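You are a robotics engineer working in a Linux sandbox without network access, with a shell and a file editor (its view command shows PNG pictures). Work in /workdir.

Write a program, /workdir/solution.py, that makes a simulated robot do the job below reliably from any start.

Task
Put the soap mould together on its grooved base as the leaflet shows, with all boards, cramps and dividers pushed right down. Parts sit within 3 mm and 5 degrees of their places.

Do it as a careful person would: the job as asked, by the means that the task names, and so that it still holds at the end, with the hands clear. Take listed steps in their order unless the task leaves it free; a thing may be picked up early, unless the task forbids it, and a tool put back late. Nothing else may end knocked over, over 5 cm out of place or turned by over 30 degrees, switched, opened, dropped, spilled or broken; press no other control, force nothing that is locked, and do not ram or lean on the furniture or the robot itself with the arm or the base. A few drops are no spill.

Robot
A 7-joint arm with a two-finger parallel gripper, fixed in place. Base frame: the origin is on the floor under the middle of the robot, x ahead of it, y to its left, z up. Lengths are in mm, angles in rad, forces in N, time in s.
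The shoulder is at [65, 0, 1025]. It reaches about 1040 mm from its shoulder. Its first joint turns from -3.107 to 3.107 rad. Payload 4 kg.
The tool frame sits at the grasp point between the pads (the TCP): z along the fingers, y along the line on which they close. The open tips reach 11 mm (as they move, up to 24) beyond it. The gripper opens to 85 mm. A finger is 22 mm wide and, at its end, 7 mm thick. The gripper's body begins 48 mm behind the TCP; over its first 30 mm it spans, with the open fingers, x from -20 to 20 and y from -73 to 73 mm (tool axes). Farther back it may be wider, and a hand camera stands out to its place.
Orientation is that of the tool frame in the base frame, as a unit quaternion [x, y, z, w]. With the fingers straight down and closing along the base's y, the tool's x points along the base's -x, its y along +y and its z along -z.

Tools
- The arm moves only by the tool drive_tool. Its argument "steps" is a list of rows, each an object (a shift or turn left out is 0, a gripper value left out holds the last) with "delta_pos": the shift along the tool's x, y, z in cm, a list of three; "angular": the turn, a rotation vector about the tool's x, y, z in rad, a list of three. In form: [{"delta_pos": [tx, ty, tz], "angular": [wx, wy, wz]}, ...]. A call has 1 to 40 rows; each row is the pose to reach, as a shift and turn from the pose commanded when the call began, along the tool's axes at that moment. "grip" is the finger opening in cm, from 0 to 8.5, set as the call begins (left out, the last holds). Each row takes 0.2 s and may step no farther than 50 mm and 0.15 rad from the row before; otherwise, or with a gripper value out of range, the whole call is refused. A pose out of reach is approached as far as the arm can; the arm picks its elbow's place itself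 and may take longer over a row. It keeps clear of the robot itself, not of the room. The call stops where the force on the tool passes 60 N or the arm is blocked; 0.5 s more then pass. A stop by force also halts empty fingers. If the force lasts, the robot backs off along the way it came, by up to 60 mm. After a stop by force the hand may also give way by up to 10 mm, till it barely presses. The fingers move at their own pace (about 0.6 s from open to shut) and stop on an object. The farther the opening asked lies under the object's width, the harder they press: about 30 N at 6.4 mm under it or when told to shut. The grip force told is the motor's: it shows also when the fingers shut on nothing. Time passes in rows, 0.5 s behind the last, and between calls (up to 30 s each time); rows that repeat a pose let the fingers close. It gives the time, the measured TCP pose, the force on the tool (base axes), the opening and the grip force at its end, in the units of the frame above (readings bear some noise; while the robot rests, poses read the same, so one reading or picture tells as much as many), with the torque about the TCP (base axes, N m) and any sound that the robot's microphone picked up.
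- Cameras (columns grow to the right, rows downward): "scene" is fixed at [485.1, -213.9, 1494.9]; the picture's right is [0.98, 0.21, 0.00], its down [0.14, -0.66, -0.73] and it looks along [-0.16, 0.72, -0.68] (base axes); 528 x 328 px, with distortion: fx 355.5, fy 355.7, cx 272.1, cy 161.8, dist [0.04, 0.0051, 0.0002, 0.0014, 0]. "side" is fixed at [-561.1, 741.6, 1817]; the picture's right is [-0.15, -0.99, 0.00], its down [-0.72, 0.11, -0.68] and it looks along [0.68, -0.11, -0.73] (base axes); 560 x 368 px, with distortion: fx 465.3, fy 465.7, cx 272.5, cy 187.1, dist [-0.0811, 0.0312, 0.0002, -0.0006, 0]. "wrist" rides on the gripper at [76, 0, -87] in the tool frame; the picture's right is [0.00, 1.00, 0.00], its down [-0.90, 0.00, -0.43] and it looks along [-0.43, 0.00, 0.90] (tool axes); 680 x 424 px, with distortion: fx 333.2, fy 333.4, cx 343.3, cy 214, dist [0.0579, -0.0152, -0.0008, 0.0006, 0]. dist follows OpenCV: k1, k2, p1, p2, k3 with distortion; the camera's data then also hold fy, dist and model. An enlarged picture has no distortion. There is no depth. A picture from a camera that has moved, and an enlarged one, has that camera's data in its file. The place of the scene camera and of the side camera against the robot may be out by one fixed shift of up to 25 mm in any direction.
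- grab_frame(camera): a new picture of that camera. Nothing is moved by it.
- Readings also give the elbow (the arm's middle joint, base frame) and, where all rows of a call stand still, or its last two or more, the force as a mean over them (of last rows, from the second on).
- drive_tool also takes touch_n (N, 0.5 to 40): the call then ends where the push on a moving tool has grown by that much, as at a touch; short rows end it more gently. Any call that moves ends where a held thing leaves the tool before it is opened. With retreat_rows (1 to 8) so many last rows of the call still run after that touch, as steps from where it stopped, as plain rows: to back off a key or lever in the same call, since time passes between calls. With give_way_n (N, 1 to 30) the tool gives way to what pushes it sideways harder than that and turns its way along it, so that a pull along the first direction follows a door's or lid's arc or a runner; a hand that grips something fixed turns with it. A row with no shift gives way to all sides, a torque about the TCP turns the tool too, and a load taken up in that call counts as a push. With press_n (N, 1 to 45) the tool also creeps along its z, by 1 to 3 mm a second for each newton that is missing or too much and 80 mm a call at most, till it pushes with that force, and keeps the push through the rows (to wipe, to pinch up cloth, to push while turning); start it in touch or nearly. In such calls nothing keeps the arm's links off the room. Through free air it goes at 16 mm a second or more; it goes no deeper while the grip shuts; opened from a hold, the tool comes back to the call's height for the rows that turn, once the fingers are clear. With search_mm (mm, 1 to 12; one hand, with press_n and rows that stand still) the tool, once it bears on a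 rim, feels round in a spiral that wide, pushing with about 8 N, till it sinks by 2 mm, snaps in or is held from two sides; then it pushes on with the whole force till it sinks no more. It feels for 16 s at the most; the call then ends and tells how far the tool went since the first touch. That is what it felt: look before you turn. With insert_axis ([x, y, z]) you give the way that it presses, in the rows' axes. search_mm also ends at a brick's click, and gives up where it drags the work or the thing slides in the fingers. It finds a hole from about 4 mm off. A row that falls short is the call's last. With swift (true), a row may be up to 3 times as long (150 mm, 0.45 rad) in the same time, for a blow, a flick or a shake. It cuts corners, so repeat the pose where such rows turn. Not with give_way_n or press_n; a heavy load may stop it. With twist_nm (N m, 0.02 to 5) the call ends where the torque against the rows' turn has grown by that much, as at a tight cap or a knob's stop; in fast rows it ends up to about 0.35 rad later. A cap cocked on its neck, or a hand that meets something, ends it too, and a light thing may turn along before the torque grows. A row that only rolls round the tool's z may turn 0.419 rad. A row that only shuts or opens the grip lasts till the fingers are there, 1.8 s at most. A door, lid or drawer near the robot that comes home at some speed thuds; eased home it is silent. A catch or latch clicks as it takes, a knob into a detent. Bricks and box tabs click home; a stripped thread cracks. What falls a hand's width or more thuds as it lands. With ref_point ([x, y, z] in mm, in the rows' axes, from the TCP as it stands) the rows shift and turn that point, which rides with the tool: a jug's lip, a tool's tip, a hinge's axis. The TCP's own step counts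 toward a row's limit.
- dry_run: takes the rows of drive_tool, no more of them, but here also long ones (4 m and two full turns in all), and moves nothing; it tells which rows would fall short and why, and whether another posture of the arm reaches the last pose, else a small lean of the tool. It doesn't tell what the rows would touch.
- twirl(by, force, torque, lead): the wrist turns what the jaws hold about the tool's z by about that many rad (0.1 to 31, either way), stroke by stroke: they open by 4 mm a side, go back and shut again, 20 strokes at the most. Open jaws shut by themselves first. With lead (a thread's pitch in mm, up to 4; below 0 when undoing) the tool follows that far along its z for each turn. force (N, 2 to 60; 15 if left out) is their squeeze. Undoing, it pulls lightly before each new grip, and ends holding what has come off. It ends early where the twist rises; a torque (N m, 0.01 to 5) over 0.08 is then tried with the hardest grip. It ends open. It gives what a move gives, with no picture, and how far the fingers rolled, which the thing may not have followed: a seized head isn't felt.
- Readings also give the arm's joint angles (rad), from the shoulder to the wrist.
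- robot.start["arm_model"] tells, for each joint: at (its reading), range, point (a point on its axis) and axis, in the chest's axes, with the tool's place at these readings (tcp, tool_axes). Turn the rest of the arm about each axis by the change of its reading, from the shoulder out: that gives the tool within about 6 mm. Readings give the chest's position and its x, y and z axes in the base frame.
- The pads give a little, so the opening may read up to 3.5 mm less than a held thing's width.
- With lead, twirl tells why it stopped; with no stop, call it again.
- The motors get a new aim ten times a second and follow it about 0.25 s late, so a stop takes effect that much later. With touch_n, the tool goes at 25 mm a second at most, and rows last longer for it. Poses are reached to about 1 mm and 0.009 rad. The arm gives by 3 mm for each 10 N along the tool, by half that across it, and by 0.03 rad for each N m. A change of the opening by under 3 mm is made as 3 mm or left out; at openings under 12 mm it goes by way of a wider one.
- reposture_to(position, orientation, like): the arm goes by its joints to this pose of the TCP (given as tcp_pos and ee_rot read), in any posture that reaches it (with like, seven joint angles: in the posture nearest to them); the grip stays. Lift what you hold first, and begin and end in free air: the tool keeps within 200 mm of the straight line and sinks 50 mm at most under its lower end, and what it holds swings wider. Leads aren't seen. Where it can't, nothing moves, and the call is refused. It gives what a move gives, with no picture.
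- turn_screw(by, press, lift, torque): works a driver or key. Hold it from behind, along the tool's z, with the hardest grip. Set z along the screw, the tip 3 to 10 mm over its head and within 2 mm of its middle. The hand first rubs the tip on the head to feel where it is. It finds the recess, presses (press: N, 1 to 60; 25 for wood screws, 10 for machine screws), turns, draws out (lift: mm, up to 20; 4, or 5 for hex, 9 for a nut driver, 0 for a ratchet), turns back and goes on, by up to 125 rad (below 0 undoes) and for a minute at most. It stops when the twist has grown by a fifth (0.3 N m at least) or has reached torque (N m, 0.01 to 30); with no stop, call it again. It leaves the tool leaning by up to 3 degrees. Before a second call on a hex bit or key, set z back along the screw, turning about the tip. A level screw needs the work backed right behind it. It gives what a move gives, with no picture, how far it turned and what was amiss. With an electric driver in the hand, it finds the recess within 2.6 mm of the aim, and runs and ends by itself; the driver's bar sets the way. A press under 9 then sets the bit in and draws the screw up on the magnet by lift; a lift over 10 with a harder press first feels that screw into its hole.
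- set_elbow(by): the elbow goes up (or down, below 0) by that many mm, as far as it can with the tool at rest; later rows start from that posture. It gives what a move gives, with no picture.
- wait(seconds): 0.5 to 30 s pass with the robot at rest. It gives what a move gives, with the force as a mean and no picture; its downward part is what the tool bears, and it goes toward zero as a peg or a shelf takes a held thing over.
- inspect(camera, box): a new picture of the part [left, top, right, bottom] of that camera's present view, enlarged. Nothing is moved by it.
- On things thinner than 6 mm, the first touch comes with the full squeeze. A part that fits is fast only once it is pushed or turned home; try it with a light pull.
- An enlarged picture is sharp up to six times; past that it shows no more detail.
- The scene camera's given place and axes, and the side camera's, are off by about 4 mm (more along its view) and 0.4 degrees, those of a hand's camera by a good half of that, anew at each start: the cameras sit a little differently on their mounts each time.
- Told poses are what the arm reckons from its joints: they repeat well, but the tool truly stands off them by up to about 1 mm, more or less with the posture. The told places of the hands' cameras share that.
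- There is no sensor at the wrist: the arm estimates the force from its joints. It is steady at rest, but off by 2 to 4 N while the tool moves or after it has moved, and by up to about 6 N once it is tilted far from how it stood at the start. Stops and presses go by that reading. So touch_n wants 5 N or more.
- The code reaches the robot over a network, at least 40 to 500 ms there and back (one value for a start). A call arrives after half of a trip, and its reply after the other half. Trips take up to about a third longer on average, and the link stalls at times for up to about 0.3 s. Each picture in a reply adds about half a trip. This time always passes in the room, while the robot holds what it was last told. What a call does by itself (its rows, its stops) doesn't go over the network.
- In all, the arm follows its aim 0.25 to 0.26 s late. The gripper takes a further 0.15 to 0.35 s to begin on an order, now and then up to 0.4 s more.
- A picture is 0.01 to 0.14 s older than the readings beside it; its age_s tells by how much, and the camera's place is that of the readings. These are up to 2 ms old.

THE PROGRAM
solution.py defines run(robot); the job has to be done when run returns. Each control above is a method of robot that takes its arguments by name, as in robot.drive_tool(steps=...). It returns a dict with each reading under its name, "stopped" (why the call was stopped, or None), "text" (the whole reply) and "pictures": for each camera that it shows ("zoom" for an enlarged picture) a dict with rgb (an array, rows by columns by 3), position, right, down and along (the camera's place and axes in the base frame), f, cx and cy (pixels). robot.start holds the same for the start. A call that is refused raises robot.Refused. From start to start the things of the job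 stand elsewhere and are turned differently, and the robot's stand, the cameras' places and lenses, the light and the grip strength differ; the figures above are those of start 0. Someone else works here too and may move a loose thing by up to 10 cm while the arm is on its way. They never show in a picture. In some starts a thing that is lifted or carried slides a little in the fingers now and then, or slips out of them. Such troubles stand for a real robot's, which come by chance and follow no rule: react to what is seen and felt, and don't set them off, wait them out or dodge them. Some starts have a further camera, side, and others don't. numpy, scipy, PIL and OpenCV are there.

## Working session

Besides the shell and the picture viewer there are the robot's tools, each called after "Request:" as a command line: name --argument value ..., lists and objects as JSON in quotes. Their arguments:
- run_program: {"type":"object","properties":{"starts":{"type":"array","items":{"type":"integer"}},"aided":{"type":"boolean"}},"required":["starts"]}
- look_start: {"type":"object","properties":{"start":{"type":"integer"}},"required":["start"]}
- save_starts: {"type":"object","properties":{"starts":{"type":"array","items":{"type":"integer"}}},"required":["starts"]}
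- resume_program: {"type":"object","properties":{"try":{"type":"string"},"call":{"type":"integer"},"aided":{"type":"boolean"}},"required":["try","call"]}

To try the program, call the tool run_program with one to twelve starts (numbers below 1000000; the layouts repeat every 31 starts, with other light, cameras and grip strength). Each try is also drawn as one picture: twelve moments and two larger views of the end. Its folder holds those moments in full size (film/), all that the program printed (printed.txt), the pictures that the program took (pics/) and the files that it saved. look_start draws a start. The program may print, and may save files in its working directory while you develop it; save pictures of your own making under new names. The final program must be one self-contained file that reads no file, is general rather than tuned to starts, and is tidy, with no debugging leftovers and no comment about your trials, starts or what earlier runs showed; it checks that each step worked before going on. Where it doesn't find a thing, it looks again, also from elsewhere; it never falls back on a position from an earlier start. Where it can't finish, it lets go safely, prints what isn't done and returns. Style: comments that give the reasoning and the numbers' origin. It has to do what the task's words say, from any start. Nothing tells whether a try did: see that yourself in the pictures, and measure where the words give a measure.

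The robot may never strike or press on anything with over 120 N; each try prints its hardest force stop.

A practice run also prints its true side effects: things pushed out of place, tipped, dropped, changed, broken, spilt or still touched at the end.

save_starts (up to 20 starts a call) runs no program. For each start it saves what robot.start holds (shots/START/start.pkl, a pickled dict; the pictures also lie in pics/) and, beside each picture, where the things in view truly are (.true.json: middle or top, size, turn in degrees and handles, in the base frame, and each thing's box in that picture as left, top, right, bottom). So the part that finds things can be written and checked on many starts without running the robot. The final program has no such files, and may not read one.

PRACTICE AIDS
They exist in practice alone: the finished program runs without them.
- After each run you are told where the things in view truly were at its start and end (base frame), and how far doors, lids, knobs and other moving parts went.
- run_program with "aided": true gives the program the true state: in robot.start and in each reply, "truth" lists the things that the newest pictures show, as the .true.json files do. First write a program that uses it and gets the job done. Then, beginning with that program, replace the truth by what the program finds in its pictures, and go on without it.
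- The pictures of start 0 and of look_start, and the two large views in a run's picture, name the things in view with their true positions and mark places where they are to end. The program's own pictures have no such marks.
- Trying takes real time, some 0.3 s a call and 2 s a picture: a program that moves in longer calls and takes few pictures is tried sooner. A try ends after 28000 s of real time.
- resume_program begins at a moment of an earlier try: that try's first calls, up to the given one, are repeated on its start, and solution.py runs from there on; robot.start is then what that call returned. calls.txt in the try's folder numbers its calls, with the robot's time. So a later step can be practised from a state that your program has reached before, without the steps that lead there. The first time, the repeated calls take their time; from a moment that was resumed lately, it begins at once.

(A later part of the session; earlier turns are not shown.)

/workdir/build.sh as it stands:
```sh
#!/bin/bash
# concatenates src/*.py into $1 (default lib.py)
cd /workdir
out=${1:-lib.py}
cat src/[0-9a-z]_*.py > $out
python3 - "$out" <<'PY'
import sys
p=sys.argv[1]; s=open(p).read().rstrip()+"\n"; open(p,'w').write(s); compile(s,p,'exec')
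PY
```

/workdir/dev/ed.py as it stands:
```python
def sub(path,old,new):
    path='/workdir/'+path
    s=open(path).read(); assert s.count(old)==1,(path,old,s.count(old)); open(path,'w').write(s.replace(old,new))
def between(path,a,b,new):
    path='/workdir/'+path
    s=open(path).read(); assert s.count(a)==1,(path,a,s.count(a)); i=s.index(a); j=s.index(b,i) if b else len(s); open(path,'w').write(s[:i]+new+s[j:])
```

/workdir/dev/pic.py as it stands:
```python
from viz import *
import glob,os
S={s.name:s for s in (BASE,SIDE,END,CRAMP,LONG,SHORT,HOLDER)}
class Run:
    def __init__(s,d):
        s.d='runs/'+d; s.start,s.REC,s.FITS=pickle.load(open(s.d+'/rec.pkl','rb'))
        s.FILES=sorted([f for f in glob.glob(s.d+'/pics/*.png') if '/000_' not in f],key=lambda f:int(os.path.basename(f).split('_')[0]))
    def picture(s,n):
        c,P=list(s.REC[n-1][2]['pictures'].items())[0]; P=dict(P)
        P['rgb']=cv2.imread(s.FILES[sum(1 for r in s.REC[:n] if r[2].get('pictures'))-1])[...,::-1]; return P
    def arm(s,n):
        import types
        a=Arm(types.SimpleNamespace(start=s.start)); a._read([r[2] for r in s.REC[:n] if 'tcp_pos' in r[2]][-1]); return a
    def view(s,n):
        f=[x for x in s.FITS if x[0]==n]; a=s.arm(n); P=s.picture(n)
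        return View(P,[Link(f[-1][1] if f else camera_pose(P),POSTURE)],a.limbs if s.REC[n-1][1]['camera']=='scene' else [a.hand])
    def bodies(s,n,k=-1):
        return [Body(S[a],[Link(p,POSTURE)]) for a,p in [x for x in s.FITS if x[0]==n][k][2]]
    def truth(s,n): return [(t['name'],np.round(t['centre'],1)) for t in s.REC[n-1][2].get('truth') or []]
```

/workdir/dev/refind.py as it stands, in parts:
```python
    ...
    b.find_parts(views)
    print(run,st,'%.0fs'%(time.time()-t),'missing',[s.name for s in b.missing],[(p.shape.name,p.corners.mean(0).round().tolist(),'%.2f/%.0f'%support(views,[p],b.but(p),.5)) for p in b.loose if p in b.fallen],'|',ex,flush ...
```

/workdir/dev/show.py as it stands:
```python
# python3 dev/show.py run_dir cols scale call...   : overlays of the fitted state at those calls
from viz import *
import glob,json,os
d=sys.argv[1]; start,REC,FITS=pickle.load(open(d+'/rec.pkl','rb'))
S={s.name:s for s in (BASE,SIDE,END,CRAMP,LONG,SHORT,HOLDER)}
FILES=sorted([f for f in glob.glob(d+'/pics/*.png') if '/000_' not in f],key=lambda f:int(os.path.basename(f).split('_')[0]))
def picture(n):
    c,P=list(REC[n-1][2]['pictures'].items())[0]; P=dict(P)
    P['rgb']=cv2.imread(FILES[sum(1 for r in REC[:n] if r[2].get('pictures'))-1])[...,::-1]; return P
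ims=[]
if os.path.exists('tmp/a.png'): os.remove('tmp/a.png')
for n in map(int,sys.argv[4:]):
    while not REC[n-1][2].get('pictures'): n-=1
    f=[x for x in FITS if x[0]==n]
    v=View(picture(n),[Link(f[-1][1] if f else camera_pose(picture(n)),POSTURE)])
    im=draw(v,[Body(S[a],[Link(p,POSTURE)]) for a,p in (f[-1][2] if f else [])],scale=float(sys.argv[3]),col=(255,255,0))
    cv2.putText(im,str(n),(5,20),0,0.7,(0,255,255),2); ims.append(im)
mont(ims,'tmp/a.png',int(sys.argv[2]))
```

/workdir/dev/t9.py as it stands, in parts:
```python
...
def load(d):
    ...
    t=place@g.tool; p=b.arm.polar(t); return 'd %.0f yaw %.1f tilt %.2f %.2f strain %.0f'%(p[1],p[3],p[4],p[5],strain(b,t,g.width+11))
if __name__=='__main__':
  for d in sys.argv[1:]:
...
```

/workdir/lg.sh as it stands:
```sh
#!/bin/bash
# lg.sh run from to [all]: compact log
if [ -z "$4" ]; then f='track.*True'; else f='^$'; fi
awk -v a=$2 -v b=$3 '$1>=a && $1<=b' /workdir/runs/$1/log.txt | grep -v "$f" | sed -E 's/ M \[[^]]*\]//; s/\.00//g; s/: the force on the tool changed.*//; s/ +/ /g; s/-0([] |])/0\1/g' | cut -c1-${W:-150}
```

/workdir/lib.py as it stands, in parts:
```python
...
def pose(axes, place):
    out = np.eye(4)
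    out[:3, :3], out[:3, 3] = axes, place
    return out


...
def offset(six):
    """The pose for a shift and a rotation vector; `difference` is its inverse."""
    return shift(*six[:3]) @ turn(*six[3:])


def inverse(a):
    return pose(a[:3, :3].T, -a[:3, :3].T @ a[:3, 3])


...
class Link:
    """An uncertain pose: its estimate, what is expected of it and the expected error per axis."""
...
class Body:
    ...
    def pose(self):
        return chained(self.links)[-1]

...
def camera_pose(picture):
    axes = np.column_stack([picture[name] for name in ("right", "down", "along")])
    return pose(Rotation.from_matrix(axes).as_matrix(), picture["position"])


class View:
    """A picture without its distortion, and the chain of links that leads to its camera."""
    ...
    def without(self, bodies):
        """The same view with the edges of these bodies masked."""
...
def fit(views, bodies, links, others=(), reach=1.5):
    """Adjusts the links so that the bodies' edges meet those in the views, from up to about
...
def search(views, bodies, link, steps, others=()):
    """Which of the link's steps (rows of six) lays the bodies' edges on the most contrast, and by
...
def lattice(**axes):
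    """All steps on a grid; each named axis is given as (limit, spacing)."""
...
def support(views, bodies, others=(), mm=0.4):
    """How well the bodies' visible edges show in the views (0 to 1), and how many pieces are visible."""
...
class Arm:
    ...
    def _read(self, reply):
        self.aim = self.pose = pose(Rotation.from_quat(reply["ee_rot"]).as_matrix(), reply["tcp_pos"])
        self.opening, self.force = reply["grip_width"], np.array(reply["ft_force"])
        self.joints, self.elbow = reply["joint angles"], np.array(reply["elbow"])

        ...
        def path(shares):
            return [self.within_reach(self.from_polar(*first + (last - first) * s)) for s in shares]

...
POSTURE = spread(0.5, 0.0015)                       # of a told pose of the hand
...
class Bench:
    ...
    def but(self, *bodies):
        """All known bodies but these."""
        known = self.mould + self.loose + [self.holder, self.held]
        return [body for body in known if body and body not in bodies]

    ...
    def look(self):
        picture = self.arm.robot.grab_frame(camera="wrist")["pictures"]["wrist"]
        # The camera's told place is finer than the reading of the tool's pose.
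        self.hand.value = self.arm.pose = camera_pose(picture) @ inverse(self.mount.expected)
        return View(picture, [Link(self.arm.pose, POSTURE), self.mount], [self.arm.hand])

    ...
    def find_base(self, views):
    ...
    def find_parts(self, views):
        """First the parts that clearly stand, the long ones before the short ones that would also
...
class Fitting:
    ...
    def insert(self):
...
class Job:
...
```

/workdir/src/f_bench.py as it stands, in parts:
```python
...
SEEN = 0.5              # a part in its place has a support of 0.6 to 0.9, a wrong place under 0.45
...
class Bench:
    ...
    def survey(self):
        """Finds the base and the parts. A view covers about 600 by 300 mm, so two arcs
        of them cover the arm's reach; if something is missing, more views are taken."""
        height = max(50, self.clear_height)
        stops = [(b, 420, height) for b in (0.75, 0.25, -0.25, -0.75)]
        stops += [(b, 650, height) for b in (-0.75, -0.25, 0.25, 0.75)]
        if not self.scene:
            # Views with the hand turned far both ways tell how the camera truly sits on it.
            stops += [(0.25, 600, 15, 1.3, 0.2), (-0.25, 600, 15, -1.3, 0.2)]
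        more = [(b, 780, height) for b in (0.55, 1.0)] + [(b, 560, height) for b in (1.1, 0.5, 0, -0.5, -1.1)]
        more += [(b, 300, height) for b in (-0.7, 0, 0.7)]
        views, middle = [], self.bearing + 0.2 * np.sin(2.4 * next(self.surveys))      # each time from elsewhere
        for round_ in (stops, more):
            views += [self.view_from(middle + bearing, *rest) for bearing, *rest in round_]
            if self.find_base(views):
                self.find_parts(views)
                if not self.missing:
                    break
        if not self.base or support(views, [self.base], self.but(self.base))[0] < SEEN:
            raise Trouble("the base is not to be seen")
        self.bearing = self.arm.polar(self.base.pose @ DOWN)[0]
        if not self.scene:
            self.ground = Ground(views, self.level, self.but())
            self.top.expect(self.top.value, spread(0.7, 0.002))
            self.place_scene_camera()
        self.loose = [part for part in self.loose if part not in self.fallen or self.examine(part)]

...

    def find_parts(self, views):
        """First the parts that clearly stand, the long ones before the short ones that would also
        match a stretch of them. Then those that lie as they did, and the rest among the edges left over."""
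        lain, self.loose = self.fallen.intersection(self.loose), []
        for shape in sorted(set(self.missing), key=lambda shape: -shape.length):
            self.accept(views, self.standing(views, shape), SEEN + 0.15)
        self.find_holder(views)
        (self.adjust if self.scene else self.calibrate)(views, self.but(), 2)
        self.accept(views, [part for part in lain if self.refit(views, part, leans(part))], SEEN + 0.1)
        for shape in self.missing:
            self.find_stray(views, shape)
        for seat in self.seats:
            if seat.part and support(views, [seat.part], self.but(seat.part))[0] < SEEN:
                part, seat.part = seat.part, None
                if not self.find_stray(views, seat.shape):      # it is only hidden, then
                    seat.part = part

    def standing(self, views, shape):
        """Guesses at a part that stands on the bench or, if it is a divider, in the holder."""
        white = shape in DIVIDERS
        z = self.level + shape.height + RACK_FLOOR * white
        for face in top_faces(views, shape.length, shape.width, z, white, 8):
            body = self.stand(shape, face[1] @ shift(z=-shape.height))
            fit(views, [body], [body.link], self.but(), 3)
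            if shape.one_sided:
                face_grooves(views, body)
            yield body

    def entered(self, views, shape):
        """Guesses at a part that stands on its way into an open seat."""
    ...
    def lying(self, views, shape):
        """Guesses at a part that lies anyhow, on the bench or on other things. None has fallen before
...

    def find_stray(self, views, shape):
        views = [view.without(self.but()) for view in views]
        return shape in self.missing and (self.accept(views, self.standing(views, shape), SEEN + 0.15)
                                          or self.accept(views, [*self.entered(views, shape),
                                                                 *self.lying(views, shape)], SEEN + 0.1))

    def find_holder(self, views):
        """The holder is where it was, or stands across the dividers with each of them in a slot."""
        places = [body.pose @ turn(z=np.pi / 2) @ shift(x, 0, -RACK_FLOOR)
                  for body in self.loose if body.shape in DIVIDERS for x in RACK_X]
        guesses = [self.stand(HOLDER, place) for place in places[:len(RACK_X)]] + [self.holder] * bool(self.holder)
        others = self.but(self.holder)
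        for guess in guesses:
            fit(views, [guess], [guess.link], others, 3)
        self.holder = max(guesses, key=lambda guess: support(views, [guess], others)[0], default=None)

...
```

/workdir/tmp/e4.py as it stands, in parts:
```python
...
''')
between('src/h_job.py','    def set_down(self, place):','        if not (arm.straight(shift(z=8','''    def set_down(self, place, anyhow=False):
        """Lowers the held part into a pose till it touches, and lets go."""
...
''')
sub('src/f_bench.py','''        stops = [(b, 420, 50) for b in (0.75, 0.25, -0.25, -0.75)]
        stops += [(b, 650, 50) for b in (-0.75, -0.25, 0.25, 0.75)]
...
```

```bash
cd /workdir && cat dev/rec.py dev/off.py; W=160 ./lg.sh 043_start140 18 75 | cut -c1-160; python3 - <<'EOF'
import pickle,numpy as np
s,R,F=pickle.load(open('runs/043_start140/rec.pkl','rb'))
for i,(n,k,r) in enumerate(R[:55],1):
    if 'joint angles' in r: print(i,n,np.round(r['joint angles'],2),np.round(r['tcp_pos']),[l[:160] for l in r['text'].split('\n') if 'reach' in l or 'body' in l])
EOF
```

```text
import pickle,sys
start,REC,F=pickle.load(open('runs/%s/rec.pkl'%sys.argv[1],'rb'))
for n in range(int(sys.argv[2]),int(sys.argv[3])+1):
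    name,kw,r=REC[n-1]
    if 'tcp_pos' in r: print(n,r['time_s'],r['tcp_pos'],r['joint angles'],r['elbow'],r['stopped'] or '',r['text'] if len(sys.argv)>4 else '')
# offline bench from a state file
import sys; sys.path.insert(0,'dev')
from pic import *
import types,lib
def offbench(run,state,n):
    r=Run(run); s=pickle.load(open('runs/%s/state_%d.pkl'%(run,state),'rb'))
    j=Job(types.SimpleNamespace(start=r.start)); b=j.bench; j.arm._read([x[2] for x in r.REC[:max(n,state)] if 'tcp_pos' in x[2]][-1])
    b.mount.value=s['mount']; b.top=Link(s['top'],spread(.7,.002)); b.base=b.stand(BASE,s['base']); b.holder=None if s['holder'] is None else b.stand(HOLDER,s['holder'])
    for seat,(place,p) in zip(b.seats,s['seats']):
        seat.place=place
        if p is not None: b.settle(seat,Body(seat.shape,[Link(p)]))
    g=b.ground=Ground.__new__(Ground); g.corner=s['corner']; g.bare=np.unpackbits(s['bare'])[:161*161].reshape(161,161)>0
    f=([x for x in r.FITS if x[0]>=n] or r.FITS[-1:])[0]
    for a,p in f[2][len(b.mould):]:
        if a!='holder': b.loose.append(b.stand(S[a],p))
    return r,j,b
 19 32.6 drive [-279.44 8.76 -56.65|-591 0 2917]x25 {'grip': 8.5} F [0.7 -0.8 0.5] w 85.2 
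 20 33.8 drive [10.89 4.47 2.21|-25 0 121]x3 {'grip': 8.5} F [1.5 -1.5 0.5] w 85.2 
 22 61.9 drive [-536.28 -95.47 -144.22|665 145 -1995]x20 {'grip': 8.5} F [0.5 -2.6 1.7] w 85.2 
 24 66.4 drive [-70.12 -339.27 -33.37|194 1 -406]x11 {'grip': 8.5} F [0.0 -1.2 1.7] w 85.2 
 24 66.4 TROUBLE the arm falls short
 26 69.1 drive [-203.18 -79.55 -96.62|62 1 -132]x9 {'grip': 8.5} F [-0.1 -0.6 1.2] w 85.2 
 28 72.2 drive [-88.29 315.64 -42.10|-258 0 542]x11 {'grip': 8.5} F [-0.3 -2.2 0.8] w 85.2 
 30 76.4 repos {'position': [57.4111063722793, 560.6273281792924, 1104.605113749405], 'like': [1.5757856639773036, 0.27678944481840495, 0.0, 1.4422135889164245,
 31 79.0 drive [-75.64 268.59 -2.68|-214 -5 451]x10 {'grip': 8.5} F [0.7 -1.9 0.8] w 85.2 
 33 81.8 drive [-61.88 268.40 -30.25|-218 1 451]x10 {'grip': 8.5} F [-0.8 -0.9 1.3] w 85.2 
 35 84.8 drive [-88.29 316.20 -42.10|-258 0 542]x11 {'grip': 8.5} F [0.5 -1.8 0.2] w 85.2 
 37 87.8 drive [-256.05 -116.97 -121.98|171 0 -361]x11 {'grip': 8.5} F [1.6 -1.3 1.2] w 85.2 
 39 90.3 drive [-63.68 -193.26 -30.39|301 0 -632]x9 {'grip': 8.5} F [-0.2 -2.8 0.4] w 85.2 
 41 92.9 drive [-63.68 -193.27 -30.48|301 0 -632]x9 {'grip': 8.5} F [-0.2 -1.3 0.9] w 85.2 
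 45 92.9 SCENE [-1.85 14.52 17.73|-3 7 -5]
 45 92.9 SURVEY level 749.2 mount [-0.81 0.15 -1.99|0 -2 -1] [('base', [428.0, 425.0, 749.0], -47), ('long side', [218.0, 534.0, 749.0], 44), ('long side', [193
 45 92.9 PICK long side [218.0 534.3 749.3] x 40 pitch 0 depth 30 roll 0
 46 123.2 drive [12.91 0 -27.08|0 0 0]x6 F [-1.1 -2.8 -0.2] w 85.2 
 47 124.5 drive [106.79 296.72 269.65|-223 -405 982]x16 {'grip': 2.5} F [-1.2 -2.4 0.6] w 25.2 
 47 124.5 TROUBLE the arm falls short
 47 124.5 CAUGHT OutOfReach the arm falls short
 48 125.7 drive [0 0 0|0 0 0]x3 F [-1.2 -2.4 0.6] w 25.2 
 49 127.5 drive [0 0 -45|0 0 0]x6 F [-0.5 -2.1 1.2] w 25.2 
 50 130.6 drive [95.04 12.31 121.20|-11 4 28]x7 F [-0.9 -2.4 0.0] w 25.2 
 50 130.6 TROUBLE the arm falls short
 52 135.1 repos {'position': [-2.4331563014355027, 319.65683185510056, 1151.9310438203947], 'like': [1.7639031527813054, -0.29437656755971997, 0.0, 1.8539704890
 53 137.5 drive [1.25 209.78 84.88|-231 2 473]x9 F [0.6 -4.1 0.6] w 25.2 
 55 139.9 drive [-46.41 201.21 -22.07|-215 0 451]x8 F [-0.3 -1.5 0.5] w 25.2 
 57 142.3 drive [-46.40 200.95 -20.88|-215 0 451]x8 F [2.2 0.4 -0.7] w 25.2 
 59 144.8 drive [207.60 0 99.38|0 0 0]x9 F [1.0 -0.7 -0.1] w 25.2 
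 61 147.8 drive [-71.82 -312.74 -33.39|215 0 -451]x11 F [-1.6 -2.1 1.5] w 25.2 
 63 150.8 drive [-72.09 -311.62 -34.40|216 -1 -451]x11 F [0.9 -2.3 2.3] w 25.2 
 65 153.8 drive [-72.33 -311.50 -35.63|219 0 -451]x11 F [0.1 -2.5 2.1] w 25.2 
 66 153.8 SURVEY level 749.2 mount [-0.81 0.15 -1.99|0 -2 -1] [('base', [428.0, 425.0, 749.0], -47), ('long side', [218.0, 534.0, 749.0], 44), ('long side', [19
 66 153.8 PICK long side [217.8 534.2 749.2] x 40 pitch 0 depth 30 roll 0
 67 161.5 drive [12.91 0 -27.08|0 0 0]x6 F [-0.9 -1.2 1.0] w 25.2 
 68 166.7 drive [-241.56 212.44 103.36|481 -254 -2133]x23 {'grip': 2.5} F [-0.3 -0.1 2.1] w 25.2 
 70 168.5 drive [-0.05 -0.93 62.71|-2 1 0]x5 F [-0.4 -0.9 0.7] w 25.2 
 72 171.5 drive [0.27 0.29 39.32|2 0 -1]x10 {'touch_n': 10.0} F [0.5 -0.3 0.6] w 25.2 
 74 173.7 drive [0 0 0|0 0 0]x4 {'grip': 0.0} F [1.3 -1.2 1.3] w 13.9 
1 drive_tool [ 0.98 -0.02 -0.82  1.88 -0.04  0.83  0.05] [ -46.  406. 1074.] []
3 drive_tool [ 0.73 -0.02 -0.57  1.88 -0.02  0.83  0.04] [ 162.  407. 1075.] []
5 drive_tool [ 0.48 -0.02 -0.32  1.89 -0.02  0.83  0.03] [ 345.  308. 1074.] []
7 drive_tool [ 0.24 -0.03 -0.08  1.89 -0.01  0.84  0.02] [ 458.  134. 1074.] []
9 drive_tool [ 0.33  0.51  0.01  1.18 -0.01  1.01  0.01] [ 676.  209. 1075.] []
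11 drive_tool [ 0.74  0.51 -0.14  1.19  0.09  1.   -0.05] [ 500.  478. 1074.] []
13 drive_tool [ 1.17  0.53 -0.28  1.18  0.2   1.01 -0.12] [ 217.  630. 1074.] []
15 drive_tool [ 1.6   0.55 -0.42  1.17  0.29  1.03 -0.18] [-105.  628. 1075.] []
17 drive_tool [ 0.98  0.77 -0.63  0.86  0.24  1.53  1.18] [ 206.  582. 1040.] []
19 drive_tool [ 1.01  0.69  0.16  0.91  0.09  1.48 -1.25] [ 458.  450. 1039.] []
20 drive_tool [ 1.    0.7   0.19  0.89  0.07  1.51 -1.34] [ 467.  441. 1040.] []
22 drive_tool [ 1.59  0.98 -0.24  0.29  0.22  1.44 -0.04] [  18.  779. 1075.] []
24 drive_tool [ 1.91  1.05 -1.08  0.31  1.03  1.49 -0.16] [-287.  698. 1075.] ["out of reach, approached as far as the arm can: row 9 (row 9: the arm would meet the robot's body; short by 19.0 mm and 0.017 rad)"]
26 drive_tool [ 1.4   0.62 -1.35  1.49  0.87  1.14 -0.64] [-257.  461. 1075.] []
28 drive_tool [ 0.82  0.59 -1.29  1.49  0.82  1.11 -0.61] [  58.  561. 1074.] []
30 reposture_to [ 1.57  0.28 -0.    1.44  0.    0.98  0.  ] [  57.  561. 1105.] []
31 drive_tool [ 1.2   0.29  0.18  1.52 -0.1   0.89  0.09] [ 327.  493. 1075.] []
33 drive_tool [ 0.86  0.3   0.39  1.53 -0.18  0.9   0.16] [ 530.  305. 1075.] []
35 drive_tool [ 0.4   0.31  0.61  1.53 -0.29  0.92  0.24] [ 620.  -14. 1075.] []
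37 drive_tool [ 0.77 -0.36  0.24  2.13  0.19  0.92 -0.23] [ 339.  110. 1075.] []
39 drive_tool [ 1.11 -0.34  0.02  2.13  0.01  0.91 -0.01] [ 203.  264. 1074.] []
41 drive_tool [ 1.44 -0.35 -0.21  2.12 -0.15  0.92  0.19] [-1.000e+00  2.940e+02  1.074e+03] []
46 drive_tool [ 1.43 -0.36 -0.2   2.03 -0.15  1.03  0.19] [  -0.  294. 1104.] []
47 drive_tool [ 1.43 -0.35 -0.2   2.03 -0.15  1.02  0.19] [   0.  295. 1103.] ["out of reach, approached as far as the arm can: row 1 (row 1: the arm would meet the robot's body; short by 11.0 mm and 0.035 rad)"]
48 drive_tool [ 1.43 -0.35 -0.2   2.03 -0.15  1.02  0.19] [   0.  295. 1103.] []
49 drive_tool [ 1.45 -0.41 -0.16  1.93 -0.14  1.18  0.19] [   4.  276. 1144.] []
50 drive_tool [ 0.41 -0.5  -0.7   1.93 -0.61  1.27  0.74] [  -2.  320. 1122.] ["out of reach, approached as far as the arm can: row 3 (row 3: the arm would meet the robot's body; short by 28.0 mm and 0.0 rad)"]
52 reposture_to [ 1.7  -0.3  -0.03  1.85 -0.03  1.14  0.04] [  -2.  320. 1152.] []
53 drive_tool [ 1.41 -0.04  0.16  1.9   0.02  0.83 -0.02] [ 196.  397. 1075.] []
55 drive_tool [ 1.13 -0.05  0.37  1.91  0.03  0.83 -0.02] [ 370.  283. 1076.] []
```

```bash
cd /workdir && cat > dev/first.py <<'EOF'
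# replay the first survey: python3 dev/first.py run nviews
import sys; sys.path.insert(0,'dev')
from off import *
import time
def replay(run,count,verbose=True):
    r=Run(run); j=Job(types.SimpleNamespace(start=r.start)); b=j.bench
    ns=[n for n in range(1,46) if r.REC[n-1][0]=='grab_frame' and r.REC[n-1][1]['camera']=='wrist'][:count]
    j.arm._read([x[2] for x in r.REC[:ns[-1]] if 'tcp_pos' in x[2]][-1])
    views=[]
    for n in ns:
        P=r.picture(n); a=r.arm(n); views.append(View(P,[Link(camera_pose(P)@inverse(b.mount.expected),POSTURE),b.mount],[a.hand]))
    acc=Bench.accept
    def accept(self,vs,guesses,least):
        guesses=list(guesses)
        if verbose and guesses: print('  ',guesses[0].shape.name,[(g.pose[:2,3].round().tolist(),'%.2f/%.0f'%support(vs,[g],self.but(),.5)) for g in guesses])
        return acc(self,vs,guesses,least)
    Bench.accept=accept
    assert b.find_base(views); b.find_parts(views); Bench.accept=acc
    print(run,'missing',[s.name for s in b.missing],' '.join('%s %.2f'%(p.shape.name[-5:],support(views,[p],b.but(p),.5)[0]) for p in b.but()),flush=True)
    return b,views
if __name__=='__main__':
    for d in sorted(glob.glob('runs/'+sys.argv[1])): replay(d[5:],int(sys.argv[2]),len(sys.argv)>3)
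EOF
python3 dev/first.py 043_start131 10 v; python3 dev/first.py 043_start140 10 v; python3 dev/show.py runs/043_start131 2 1 4 6 14 18
```

```text
   long side [([253.0, 702.0], '0.78/188'), ([223.0, 734.0], '0.72/202'), ([492.0, 591.0], '0.26/115'), ([245.0, 711.0], '0.22/188'), ([503.0, 603.0], '0.19/123'), ([415.0, 498.0], '0.17/190')]
   long divider [([559.0, 312.0], '0.83/151')]
   cramp [([260.0, 488.0], '0.64/141'), ([383.0, 371.0], '0.67/126'), ([559.0, 544.0], '0.27/96'), ([306.0, 758.0], '0.31/58'), ([285.0, 800.0], '0.33/38'), ([199.0, 646.0], '0.30/86'), ([115.0, 818.0], '0.24/54'), ([476.0, 446.0], '0.25/91')]
   short end [([14.0, 694.0], '0.75/87'), ([137.0, 820.0], '0.76/69'), ([737.0, 626.0], '0.20/46'), ([-208.0, 865.0], '0.22/23'), ([318.0, 772.0], '0.62/24'), ([181.0, 628.0], '0.51/36'), ([644.0, 272.0], '0.18/92'), ([601.0, 292.0], '0.24/67')]
   short divider [([641.0, 275.0], '0.66/72'), ([682.0, 256.0], '0.59/71'), ([600.0, 293.0], '0.62/63'), ([587.0, 373.0], '0.85/53'), ([556.0, 306.0], '0.58/60'), ([637.0, 276.0], '0.31/73'), ([531.0, 251.0], '0.69/61'), ([678.0, 258.0], '0.40/72')]
   cramp [([261.0, 488.0], '0.65/139'), ([386.0, 368.0], '0.02/24'), ([115.0, 819.0], '0.10/24'), ([762.0, 617.0], '0.16/52')]
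   cramp [([568.0, 467.0], '0.03/71'), ([340.0, 653.0], '0.03/70')]
   short divider [([682.0, 256.0], '0.85/35'), ([600.0, 293.0], '0.85/34'), ([734.0, 592.0], '0.40/45'), ([678.0, 257.0], '0.39/39'), ([786.0, 609.0], '0.39/25'), ([596.0, 294.0], '0.42/30')]
043_start131 missing ['cramp'] base 0.77  side 0.81  side 0.78 vider 0.86 cramp 0.69 t end 0.77 t end 0.78 vider 0.82 vider 0.82 vider 0.82 older 0.57
   long side [([194.0, 637.0], '0.81/187'), ([221.0, 537.0], '0.63/246'), ([474.0, 462.0], '0.17/172'), ([-62.0, 821.0], '0.20/69'), ([466.0, 453.0], '0.19/164'), ([369.0, 394.0], '0.18/220'), ([-81.0, 649.0], '0.27/123'), ([-78.0, 833.0], '0.23/84')]
   long divider [([595.0, 228.0], '0.84/136'), ([593.0, 232.0], '0.40/136'), ([659.0, 333.0], '0.46/125'), ([682.0, 476.0], '0.33/117')]
   cramp [([457.0, 155.0], '0.69/57'), ([304.0, 308.0], '0.69/44'), ([26.0, 592.0], '0.19/64'), ([-110.0, 789.0], '0.24/50'), ([438.0, 315.0], '0.26/99'), ([277.0, 587.0], '0.25/133'), ([267.0, 598.0], '0.20/139'), ([311.0, 454.0], '0.19/121')]
   short end [([11.0, 599.0], '0.82/78'), ([92.0, 682.0], '0.78/127'), ([640.0, 690.0], '0.22/59'), ([-124.0, 766.0], '0.25/56'), ([149.0, 464.0], '0.29/122'), ([266.0, 331.0], '0.35/42'), ([-53.0, 841.0], '0.31/49'), ([629.0, 201.0], '0.21/71')]
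   short divider [([634.0, 205.0], '0.70/61'), ([672.0, 181.0], '0.65/62'), ([711.0, 158.0], '0.46/51'), ([735.0, 430.0], '0.36/42'), ([706.0, 158.0], '0.26/51'), ([800.0, 562.0], '0.30/34'), ([668.0, 183.0], '0.30/62'), ([630.0, 285.0], '0.78/37')]
   long side [([220.0, 536.0], '0.64/245'), ([-62.0, 822.0], '0.21/68'), ([192.0, 644.0], '0.05/101'), ([-78.0, 834.0], '0.22/83'), ([-32.0, 832.0], '0.13/78')]
   long side [([383.0, 383.0], '0.04/133'), ([474.0, 467.0], '0.06/110')]
   short divider [([736.0, 431.0], '0.36/42'), ([802.0, 564.0], '0.30/33'), ([711.0, 158.0], '0.89/12'), ([629.0, 493.0], '0.23/71'), ([757.0, 547.0], '0.22/45'), ([735.0, 586.0], '0.23/51'), ([865.0, 475.0], '0.29/28'), ([661.0, 500.0], '0.21/60')]
043_start140 missing ['long side'] base 0.81  side 0.83 vider 0.89 cramp 0.70 cramp 0.69 t end 0.81 t end 0.84 vider 0.86 vider 0.90 vider 0.84 older 0.69
```

View /workdir/tmp/a.png

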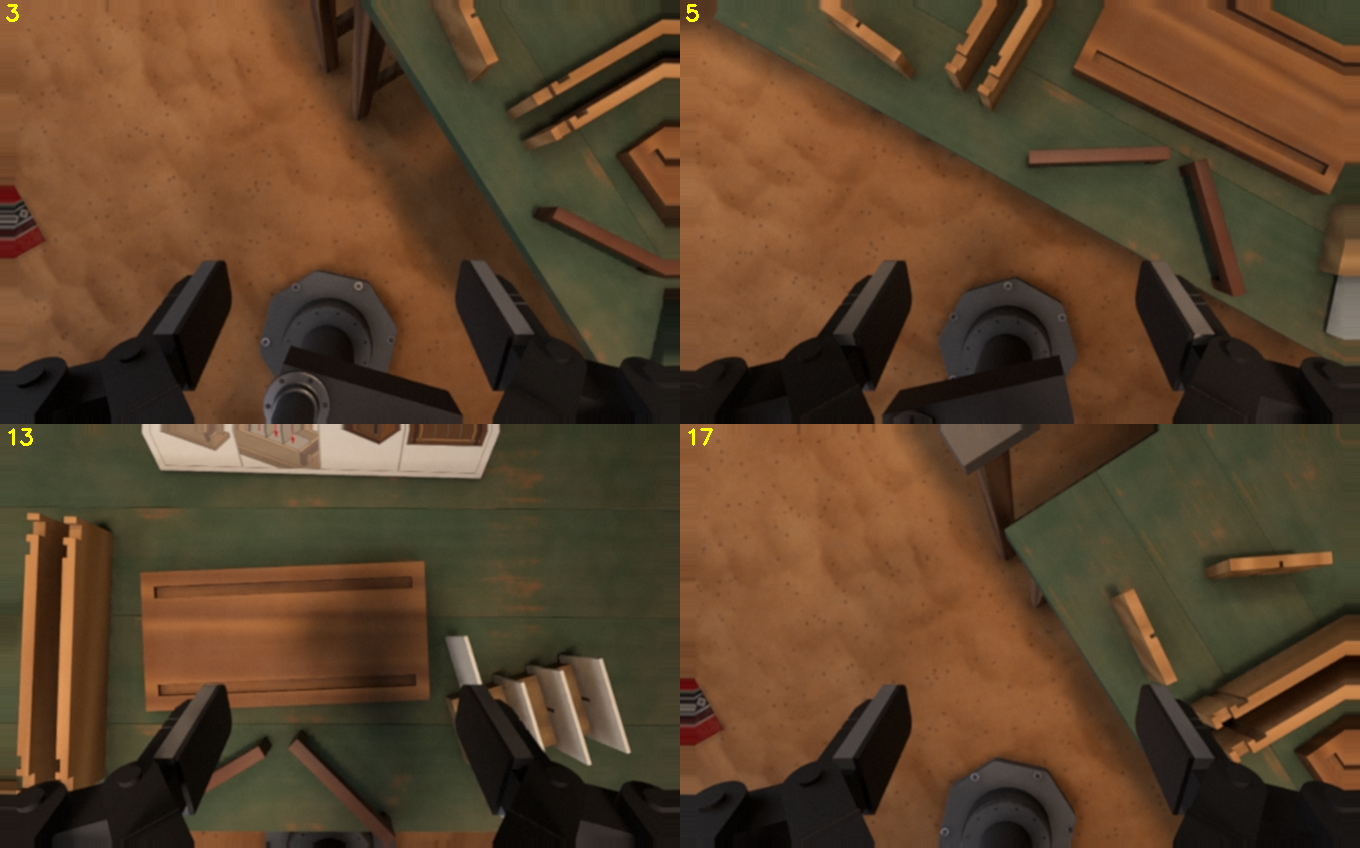

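```bash
cd /workdir && cat > tmp/e.py <<'EOF'
import sys; sys.path.insert(0,'/workdir/dev')
from ed import *
F='src/f_bench.py'; H='src/h_job.py'
sub(F,'''        more += [(b, 300, height) for b in (-0.7, 0, 0.7)]
''','''        more += [(b, 420, height, 0, 0.1) for b in (-0.7, 0, 0.7)]      # back toward the robot
''')
sub(F,'''        for round_ in (stops, more):
''','''        for round_, least in ((stops, SEEN + 0.1), (more, SEEN)):
''')
sub(F,'''                self.find_parts(views)
''','''                self.find_parts(views, least)
''')
sub(F,'''        of them cover the arm's reach; if something is missing, more views are taken."""''',
'''        of them cover the arm's reach. If something is missing, more views are taken, and a
        fainter match will do."""''')
sub(F,'''    def find_parts(self, views):
''','''    def find_parts(self, views, least):
''')
sub(F,'''            self.find_stray(views, shape)
''','''            self.find_stray(views, shape, least)
''')
sub(F,'''                if not self.find_stray(views, seat.shape):      # it is only hidden, then''','''                if not self.find_stray(views, seat.shape, SEEN + 0.1):      # it is only hidden, then''')
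between(F,'''    def find_stray(''','''    def find_holder(''','''    def find_stray(self, views, shape, least):
        if shape not in self.missing:
            return False
        views = [view.without(self.but()) for view in views]
        standing = list(self.standing(views, shape))
        return (self.accept(views, standing, SEEN + 0.15)
                or self.accept(views, [*standing, *self.entered(views, shape), *self.lying(views, shape)], least))

''')
sub(F,'''            fit(views, [body], [body.link], self.but(), 3)
            if shape.one_sided:
''','''            link, others = body.link, self.but()
            fit(views, [body], [link], others, 3)
            # Only its few short edges tell where a board is lengthwise, and the fit may miss them.
            link.value = link.value @ offset(search(views, [body], link, lattice(x=(8, 0.25)), others)[0])
            if shape.one_sided:
''')
EOF
python3 tmp/e.py && ./build.sh && sed -i 's/b.find_parts(views)/b.find_parts(views,0.6)/' dev/first.py dev/refind.py && (time python3 dev/first.py '043_start1[3]*' 10 > tmp/f1.txt 2>&1 & python3 dev/first.py '043_start14*' 10 >tmp/f2.txt 2>&1; python3 dev/first.py '042_*' 10 >>tmp/f2.txt 2>&1; wait); cat tmp/f1.txt tmp/f2.txt
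```

```text
043_start130 missing [] base 0.83  side 0.84  side 0.82 vider 0.81 cramp 0.74 cramp 0.72 t end 0.90 t end 0.83 vider 0.88 vider 0.88 vider 0.80 older 0.62
043_start131 missing [] base 0.77  side 0.81  side 0.78 vider 0.86 cramp 0.69 t end 0.77 t end 0.78 cramp 0.64 vider 0.82 vider 0.82 vider 0.83 older 0.57
043_start132 missing [] base 0.83  side 0.82  side 0.86 vider 0.89 cramp 0.75 cramp 0.72 t end 0.82 t end 0.82 vider 0.92 vider 0.89 vider 0.89 older 0.66
043_start133 missing [] base 0.82  side 0.86  side 0.80 vider 0.88 cramp 0.71 cramp 0.72 t end 0.79 t end 0.78 vider 0.87 vider 0.90 vider 0.89 older 0.66
043_start134 missing [] base 0.84  side 0.84  side 0.84 vider 0.91 cramp 0.74 cramp 0.78 t end 0.88 t end 0.77 vider 0.89 vider 0.88 vider 0.91 older 0.66
043_start135 missing [] base 0.85  side 0.87  side 0.84 vider 0.90 cramp 0.77 cramp 0.76 t end 0.82 t end 0.84 vider 0.92 vider 0.90 vider 0.91 older 0.67
043_start136 missing [] base 0.83  side 0.81  side 0.79 vider 0.89 cramp 0.71 t end 0.82 t end 0.85 cramp 0.71 vider 0.83 vider 0.86 vider 0.75 older 0.64
043_start137 missing [] base 0.78  side 0.76  side 0.75 vider 0.79 cramp 0.67 cramp 0.68 t end 0.79 t end 0.70 vider 0.78 vider 0.80 vider 0.71 older 0.61
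043_start138 missing [] base 0.83  side 0.85  side 0.82 vider 0.88 cramp 0.74 cramp 0.73 t end 0.83 t end 0.81 vider 0.86 vider 0.88 vider 0.87 older 0.69
043_start139 missing [] base 0.82  side 0.84  side 0.80 vider 0.88 cramp 0.75 t end 0.84 t end 0.84 vider 0.86 cramp 0.65 vider 0.84 vider 0.79 older 0.66
043_start140 missing [] base 0.81  side 0.82  side 0.83 vider 0.89 cramp 0.70 cramp 0.69 t end 0.81 t end 0.84 vider 0.86 vider 0.89 vider 0.79 older 0.68
043_start141 missing [] base 0.82  side 0.85  side 0.81 vider 0.90 cramp 0.74 cramp 0.78 t end 0.86 t end 0.84 vider 0.91 vider 0.90 vider 0.87 older 0.66
042_start121 missing [] base 0.82  side 0.85  side 0.82 vider 0.90 cramp 0.71 cramp 0.70 t end 0.80 vider 0.85 t end 0.78 vider 0.85 vider 0.84 older 0.61
042_start122 missing [] base 0.84  side 0.85  side 0.90 vider 0.89 cramp 0.73 cramp 0.73 t end 0.85 t end 0.84 vider 0.89 vider 0.91 vider 0.90 older 0.69
042_start123 missing [] base 0.84  side 0.81  side 0.84 vider 0.89 cramp 0.74 cramp 0.67 t end 0.87 t end 0.84 vider 0.86 vider 0.89 vider 0.91 older 0.68
042_start124 missing [] base 0.82  side 0.82  side 0.89 vider 0.89 cramp 0.72 cramp 0.72 t end 0.85 t end 0.82 vider 0.91 vider 0.91 vider 0.90 older 0.70
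042_start125 missing [] base 0.84  side 0.84  side 0.83 vider 0.85 cramp 0.74 cramp 0.74 t end 0.86 t end 0.80 vider 0.87 vider 0.88 vider 0.84 older 0.69
042_start126 missing [] base 0.86  side 0.83  side 0.87 vider 0.91 cramp 0.74 cramp 0.72 t end 0.82 t end 0.82 vider 0.91 vider 0.89 vider 0.90 older 0.66
042_start127 missing [] base 0.84  side 0.85  side 0.83 vider 0.91 cramp 0.77 cramp 0.73 t end 0.86 t end 0.84 vider 0.82 vider 0.86 vider 0.88 older 0.72
042_start128 missing [] base 0.82  side 0.74 vider 0.83 cramp 0.74 cramp 0.72  side 0.68 t end 0.75 t end 0.73 vider 0.84 vider 0.83 vider 0.86 older 0.70
real	3m47.796s
user	3m39.460s
sys	0m5.768s
```

```bash
cd /workdir && python3 dev/first.py 042_start128 10 v; W=200 ./lg.sh 042_start128 0 330 | grep -E "SURVEY|TROUBLE|proud|PICK|MOVED|sunk"; python3 dev/show.py runs/042_start128 2 1 13 15
```

```text
   long side [([189.0, 625.0], '0.68/188'), ([144.0, 630.0], '0.61/160'), ([183.0, 630.0], '0.33/188'), ([292.0, 432.0], '0.27/197'), ([196.0, 618.0], '0.22/216'), ([174.0, 637.0], '0.21/200'), ([351.0, 548.0], '0.20/215'), ([361.0, 521.0], '0.23/213')]
   long divider [([564.0, 305.0], '0.77/204'), ([562.0, 307.0], '0.43/209'), ([564.0, 696.0], '0.23/138')]
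   cramp [([195.0, 440.0], '0.73/107'), ([269.0, 316.0], '0.70/49'), ([-221.0, 845.0], '0.48/20'), ([232.0, 676.0], '0.38/20'), ([197.0, 698.0], '0.26/87'), ([131.0, 568.0], '0.11/27'), ([101.0, 565.0], '0.33/62'), ([203.0, 680.0], '0.26/77')]
   short end [([53.0, 607.0], '0.62/72'), ([19.0, 744.0], '0.60/72'), ([-230.0, 823.0], '0.41/22'), ([262.0, 704.0], '0.38/58'), ([119.0, 551.0], '0.43/48'), ([289.0, 299.0], '0.51/47'), ([206.0, 703.0], '0.35/87'), ([590.0, 663.0], '0.26/75')]
   short divider [([632.0, 247.0], '0.58/63'), ([598.0, 276.0], '0.58/81'), ([667.0, 217.0], '0.58/68'), ([628.0, 666.0], '0.26/71'), ([607.0, 355.0], '0.59/49'), ([520.0, 254.0], '0.73/59'), ([559.0, 299.0], '0.40/64'), ([395.0, 781.0], '0.26/48')]
   long side [([144.0, 629.0], '0.69/147'), ([186.0, 618.0], '0.06/79'), ([156.0, 621.0], '0.36/135'), ([-155.0, 899.0], '0.37/30')]
   short end [([53.0, 607.0], '0.73/69'), ([20.0, 743.0], '0.75/72'), ([-229.0, 825.0], '0.41/22'), ([594.0, 270.0], '0.25/44'), ([589.0, 664.0], '0.23/85'), ([677.0, 219.0], '0.32/48'), ([636.0, 250.0], '0.22/41'), ([-205.0, 852.0], '0.34/25')]
   short divider [([633.0, 246.0], '0.87/27'), ([668.0, 218.0], '0.83/35'), ([599.0, 276.0], '0.86/39'), ([627.0, 666.0], '0.26/70'), ([391.0, 776.0], '0.24/52'), ([684.0, 696.0], '0.23/46'), ([345.0, 795.0], '0.25/58'), ([530.0, 832.0], '0.19/31')]
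042_start128 missing [] base 0.82  side 0.74 vider 0.83 cramp 0.74 cramp 0.72  side 0.68 t end 0.75 t end 0.73 vider 0.84 vider 0.83 vider 0.86 older 0.70
 45 90.2 SURVEY level 739.1 mount [-0.69 -0.51 3.50|-2 -3 1] [('base', [345.0, 475.0, 739.0], 140), ('long side', [189.0, 625.0, 739.0], 47), ('long side', [144.0, 629.0, 739.0], 49), ('long divider',
 45 90.2 PICK long side [188.9 625.3 739.1] x 50 pitch 0 depth 30 roll 0
 65 143.5 sunk 15 x -0.1 y -0.3 0.2 z 0.4 0.5 F [1.1 -0.2 0.4] lag 0.7 
 70 148.0 proud long side [-0.6 0.1] 0.76 
 70 148.0 PICK long side [144.4 629.8 739.4] x 40 pitch 0 depth 30 roll 0
 97 178.2 sunk 15 x 0.1 y -0.2 0.4 z 0.1 -0.2 F [-0.5 0.5 -0.2] lag -0.4 
 102 182.8 proud long side [0.1 -0.3] 0.77 
 102 182.8 PICK short end [53.4 607.1 739.3] x 0 pitch 0 depth 28 roll 0
 121 205.5 sunk 69 x -0.2 y 0.4 -0.3 z 0.1 0.3 F [-1.9 -1.1 0.9] lag 0.2 
 128 213.8 proud short end [-0.3 0.3] 0.81 
 128 213.8 PICK short end [19.8 744.0 739.8] x 0 pitch 0 depth 28 roll -0.07
 149 242.2 sunk 69 x -0.3 y -0.2 -0.4 z -0.5 0.3 F [0.4 -0.6 2.0] lag 0.2 
 156 250.8 proud short end [0.3 -0.3] 0.79 
 156 250.8 PICK cramp [270.5 316.2 739.0] x 10 pitch 0 depth 15 roll 0
 175 275.3 sunk 69 x -0.7 y -0.1 -0.1 z 0.7 0.6 F [-1.2 0.8 1.3] lag -0.3 
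 178 277.3 sunk 56 x -1.8 y 4.2 4.1 z -2.2 -1.0 F [-1.6 0.0 2.0] lag -0.3 
 195 293.3 proud cramp [1.6 0.4] 0.62 
 195 293.3 PICK cramp [196.2 441.3 739.1] x 0 pitch -0.45 depth 15 roll 0
 225 324.3 sunk 69 x -0.8 y 0.1 1.1 z 0.2 -0.6 F [-0.7 0.6 1.4] lag -0.3 
 228 326.3 sunk 56 x -0.1 y 3.8 5.1 z -0.1 -1.2 F [-1.6 -0.3 0.2] lag -0.4 
 244 341.3 proud cramp [0.7 -0.2] 0.67 
 244 341.3 PICK long divider [565.4 305.8 746.7] x 0 pitch 0 depth 28 roll 0
 254 353.4 MOVED base [0.4 -8.0 0.0]
 257 360.0 TROUBLE the base is no longer where it was
 302 436.6 SURVEY level 739.4 mount [-0.69 -0.51 3.50|-2 -3 1] [('base', [345.0, 476.0, 739.0], 140), ('short divider', [633.0, 246.0, 747.0], 49), ('short divider', [599.0, 276.0, 747.0], -131), ('sh
 302 436.6 MOVED cramp [-87.0 -23.2 0.0]
 302 436.6 PICK cramp [145.3 546.5 788.3] x 15 pitch -0.15 depth 15 roll 0
 307 447.9 TROUBLE the cramp is no longer where it was
```

View /workdir/tmp/a.png

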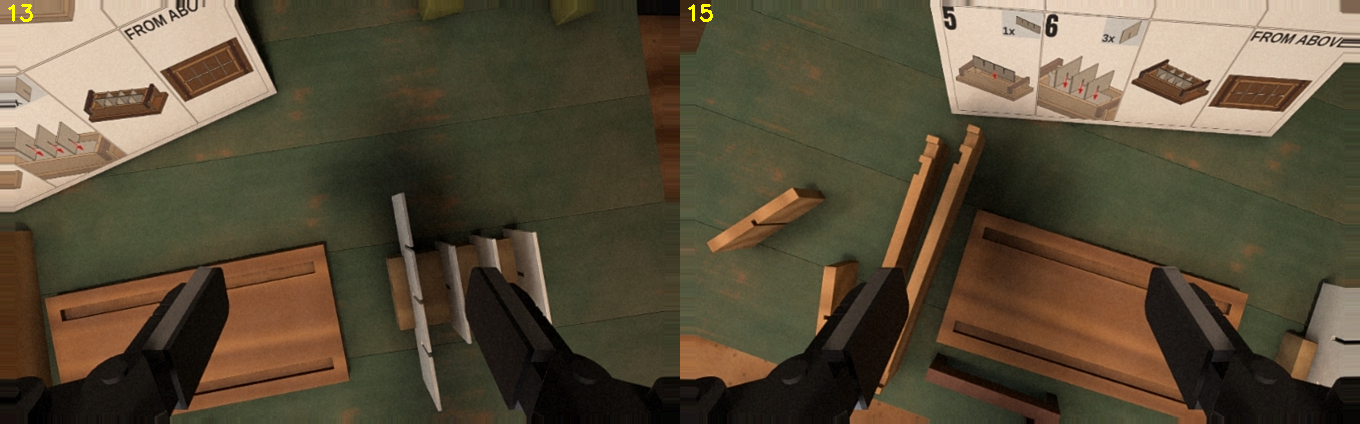

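```bash
cd /workdir && W=170 ./lg.sh 042_start128 175 196 all;  W=170 ./lg.sh 042_start128 228 246 | grep drive; python3 dev/show.py runs/042_start128 2 1 186 195 228 244
```

```text
 175 275.3 track cramp held True 0.70/14 0.74/34 [0.01 -0.05 0.02|0 0 0] 
 175 275.3 track base True 0.83/62 0.78/87 [-0.09 -0.09 0|0 0 1] top[0.07 0.86 -0.22|0 0 0]
 175 275.3 sunk 69 x -0.7 y -0.1 -0.1 z 0.7 0.6 F [-1.2 0.8 1.3] lag -0.3 
 176 277.3 drive [-0.03 0.03 13.67|0 0 0]x4 {'touch_n': 25.0} F [1.0 1.2 2.0] w 16.0 
 178 277.3 track cramp held True 0.73/14 0.72/28 [1.07 -0.09 -1.05|-1 -7 0] 
 178 277.3 track base True 0.84/57 0.77/86 [0.04 0.08 0|0 0 0] top[0.32 0.59 0.21|0 0 0]
 178 277.3 sunk 56 x -1.8 y 4.2 4.1 z -2.2 -1.0 F [-1.6 0.0 2.0] lag -0.3 
 179 278.8 drive [-1.47 -4.08 0.37|0 -8 1]x1 F [2.2 1.9 1.3] w 16.0 
 181 278.8 track cramp held True 0.57/14 0.73/31 [-0.73 0.06 0.50|0 3 0] 
 181 278.8 track base True 0.82/52 0.80/82 [-0.02 0.05 0|0 0 0] top[0.37 0.74 -0.03|1 0 0]
 182 280.2 drive [0.29 0.31 1.34|-4 4 2]x1 F [1.1 1.6 3.8] w 16.0 
 184 281.3 drive [-0.29 0.31 -0.04|10 1 1]x1 F [0.3 0.7 2.1] w 16.0 
 185 281.3 lined 54 x -0.3 y -0.0 -0.1 z -0.4 -0.4
 186 282.6 drive [0.01 0.04 5.49|0 0 0]x2 {'touch_n': 25.0} F [0.7 -0.3 7.6] w 16.0 
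 187 283.4 drive [-0.01 -0.04 -4.98|0 0 0]x1 F [1.1 1.6 2.7] w 16.0 
 189 285.5 drive [0 0 0|0 0 0]x4 {'grip': 2.8} F [-0.4 1.0 1.9] w 28.1 
 189 285.5 let go, up [-08 -09 1. ] low 52.2
 190 286.7 drive [-0.03 -0.20 -26.16|0 0 0]x3 F [0.3 0.5 -0.2] w 28.1 
 191 289.0 drive [-8.84 0.51 -0.30|-8 -1 -504]x8 {'grip': 0.0} F [-0.3 1.0 0.8] w 0.0 
 192 291.9 drive [0 0 53.83|0 0 0]x11 {'touch_n': 40} F [0.8 -0.5 5.1] w 0.0 stopped in row 11
 193 293.3 drive [-2.51 -1.09 -49.29|2 -9 -4]x4 F [-0.6 2.2 -1.8] w 0.0 
 195 293.3 track base True 0.75/96 0.68/134 [-0.04 -0.43 0|0 0 1] top[0.11 0.85 0.05|-2 1 -1]
 195 293.3 track cramp True 0.75/96 0.72/134 [0.28 -0.21 0.89|0 -7 -1] top[0.25 0.85 0.01|-2 1 0]
 195 293.3 proud cramp [1.6 0.4] 0.62 
 195 293.3 PICK cramp [196.2 441.3 739.1] x 0 pitch -0.45 depth 15 roll 0
 196 296.1 drive [0 0 -30|0 0 0]x6 F [-0.7 1.8 -0.7] w 0.0 
 229 327.7 drive [-0.74 -4.67 0.80|-4 5 -1]x1 F [0.8 0.7 0.0] w 16.0 
 232 329.2 drive [1.07 0.03 0.93|-2 -7 6]x1 F [0.7 0.6 0.8] w 16.0 
 234 330.2 drive [-0.28 0.23 -0.15|8 1 -7]x1 F [1.0 0.5 0.8] w 16.0 
 236 331.5 drive [2.78 0.05 5.74|0 0 0]x2 {'touch_n': 25.0} F [1.1 0.3 0.7] w 16.0 
 238 333.6 drive [0 0 0|0 0 0]x4 {'grip': 2.8} F [3.0 -0.6 0.3] w 28.1 
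 239 334.9 drive [-11.76 -0.20 -24.31|0 0 0]x3 F [1.1 0.1 0.5] w 28.1 
 240 337.3 drive [-9.38 0.57 4.77|105 443 489]x9 {'grip': 0.0} F [0.5 0.2 0.5] w 0.0 
 241 339.8 drive [0 0 49.29|0 0 0]x10 {'touch_n': 40} F [-0.8 -0.2 5.7] w 0.0 stopped in row 9
 242 341.3 drive [-0.90 -0.10 -45|-2 2 5]x4 F [-0.4 1.1 0.2] w 0.0 
 245 344.1 drive [0 0 -30|0 0 0]x6 F [0.6 0.7 0.2] w 0.0 
 246 346.6 drive [71.71 110.90 14.19|2 2 -472]x9 {'grip': 1.5} F [-0.9 1.1 0.6] w 14.8 
```

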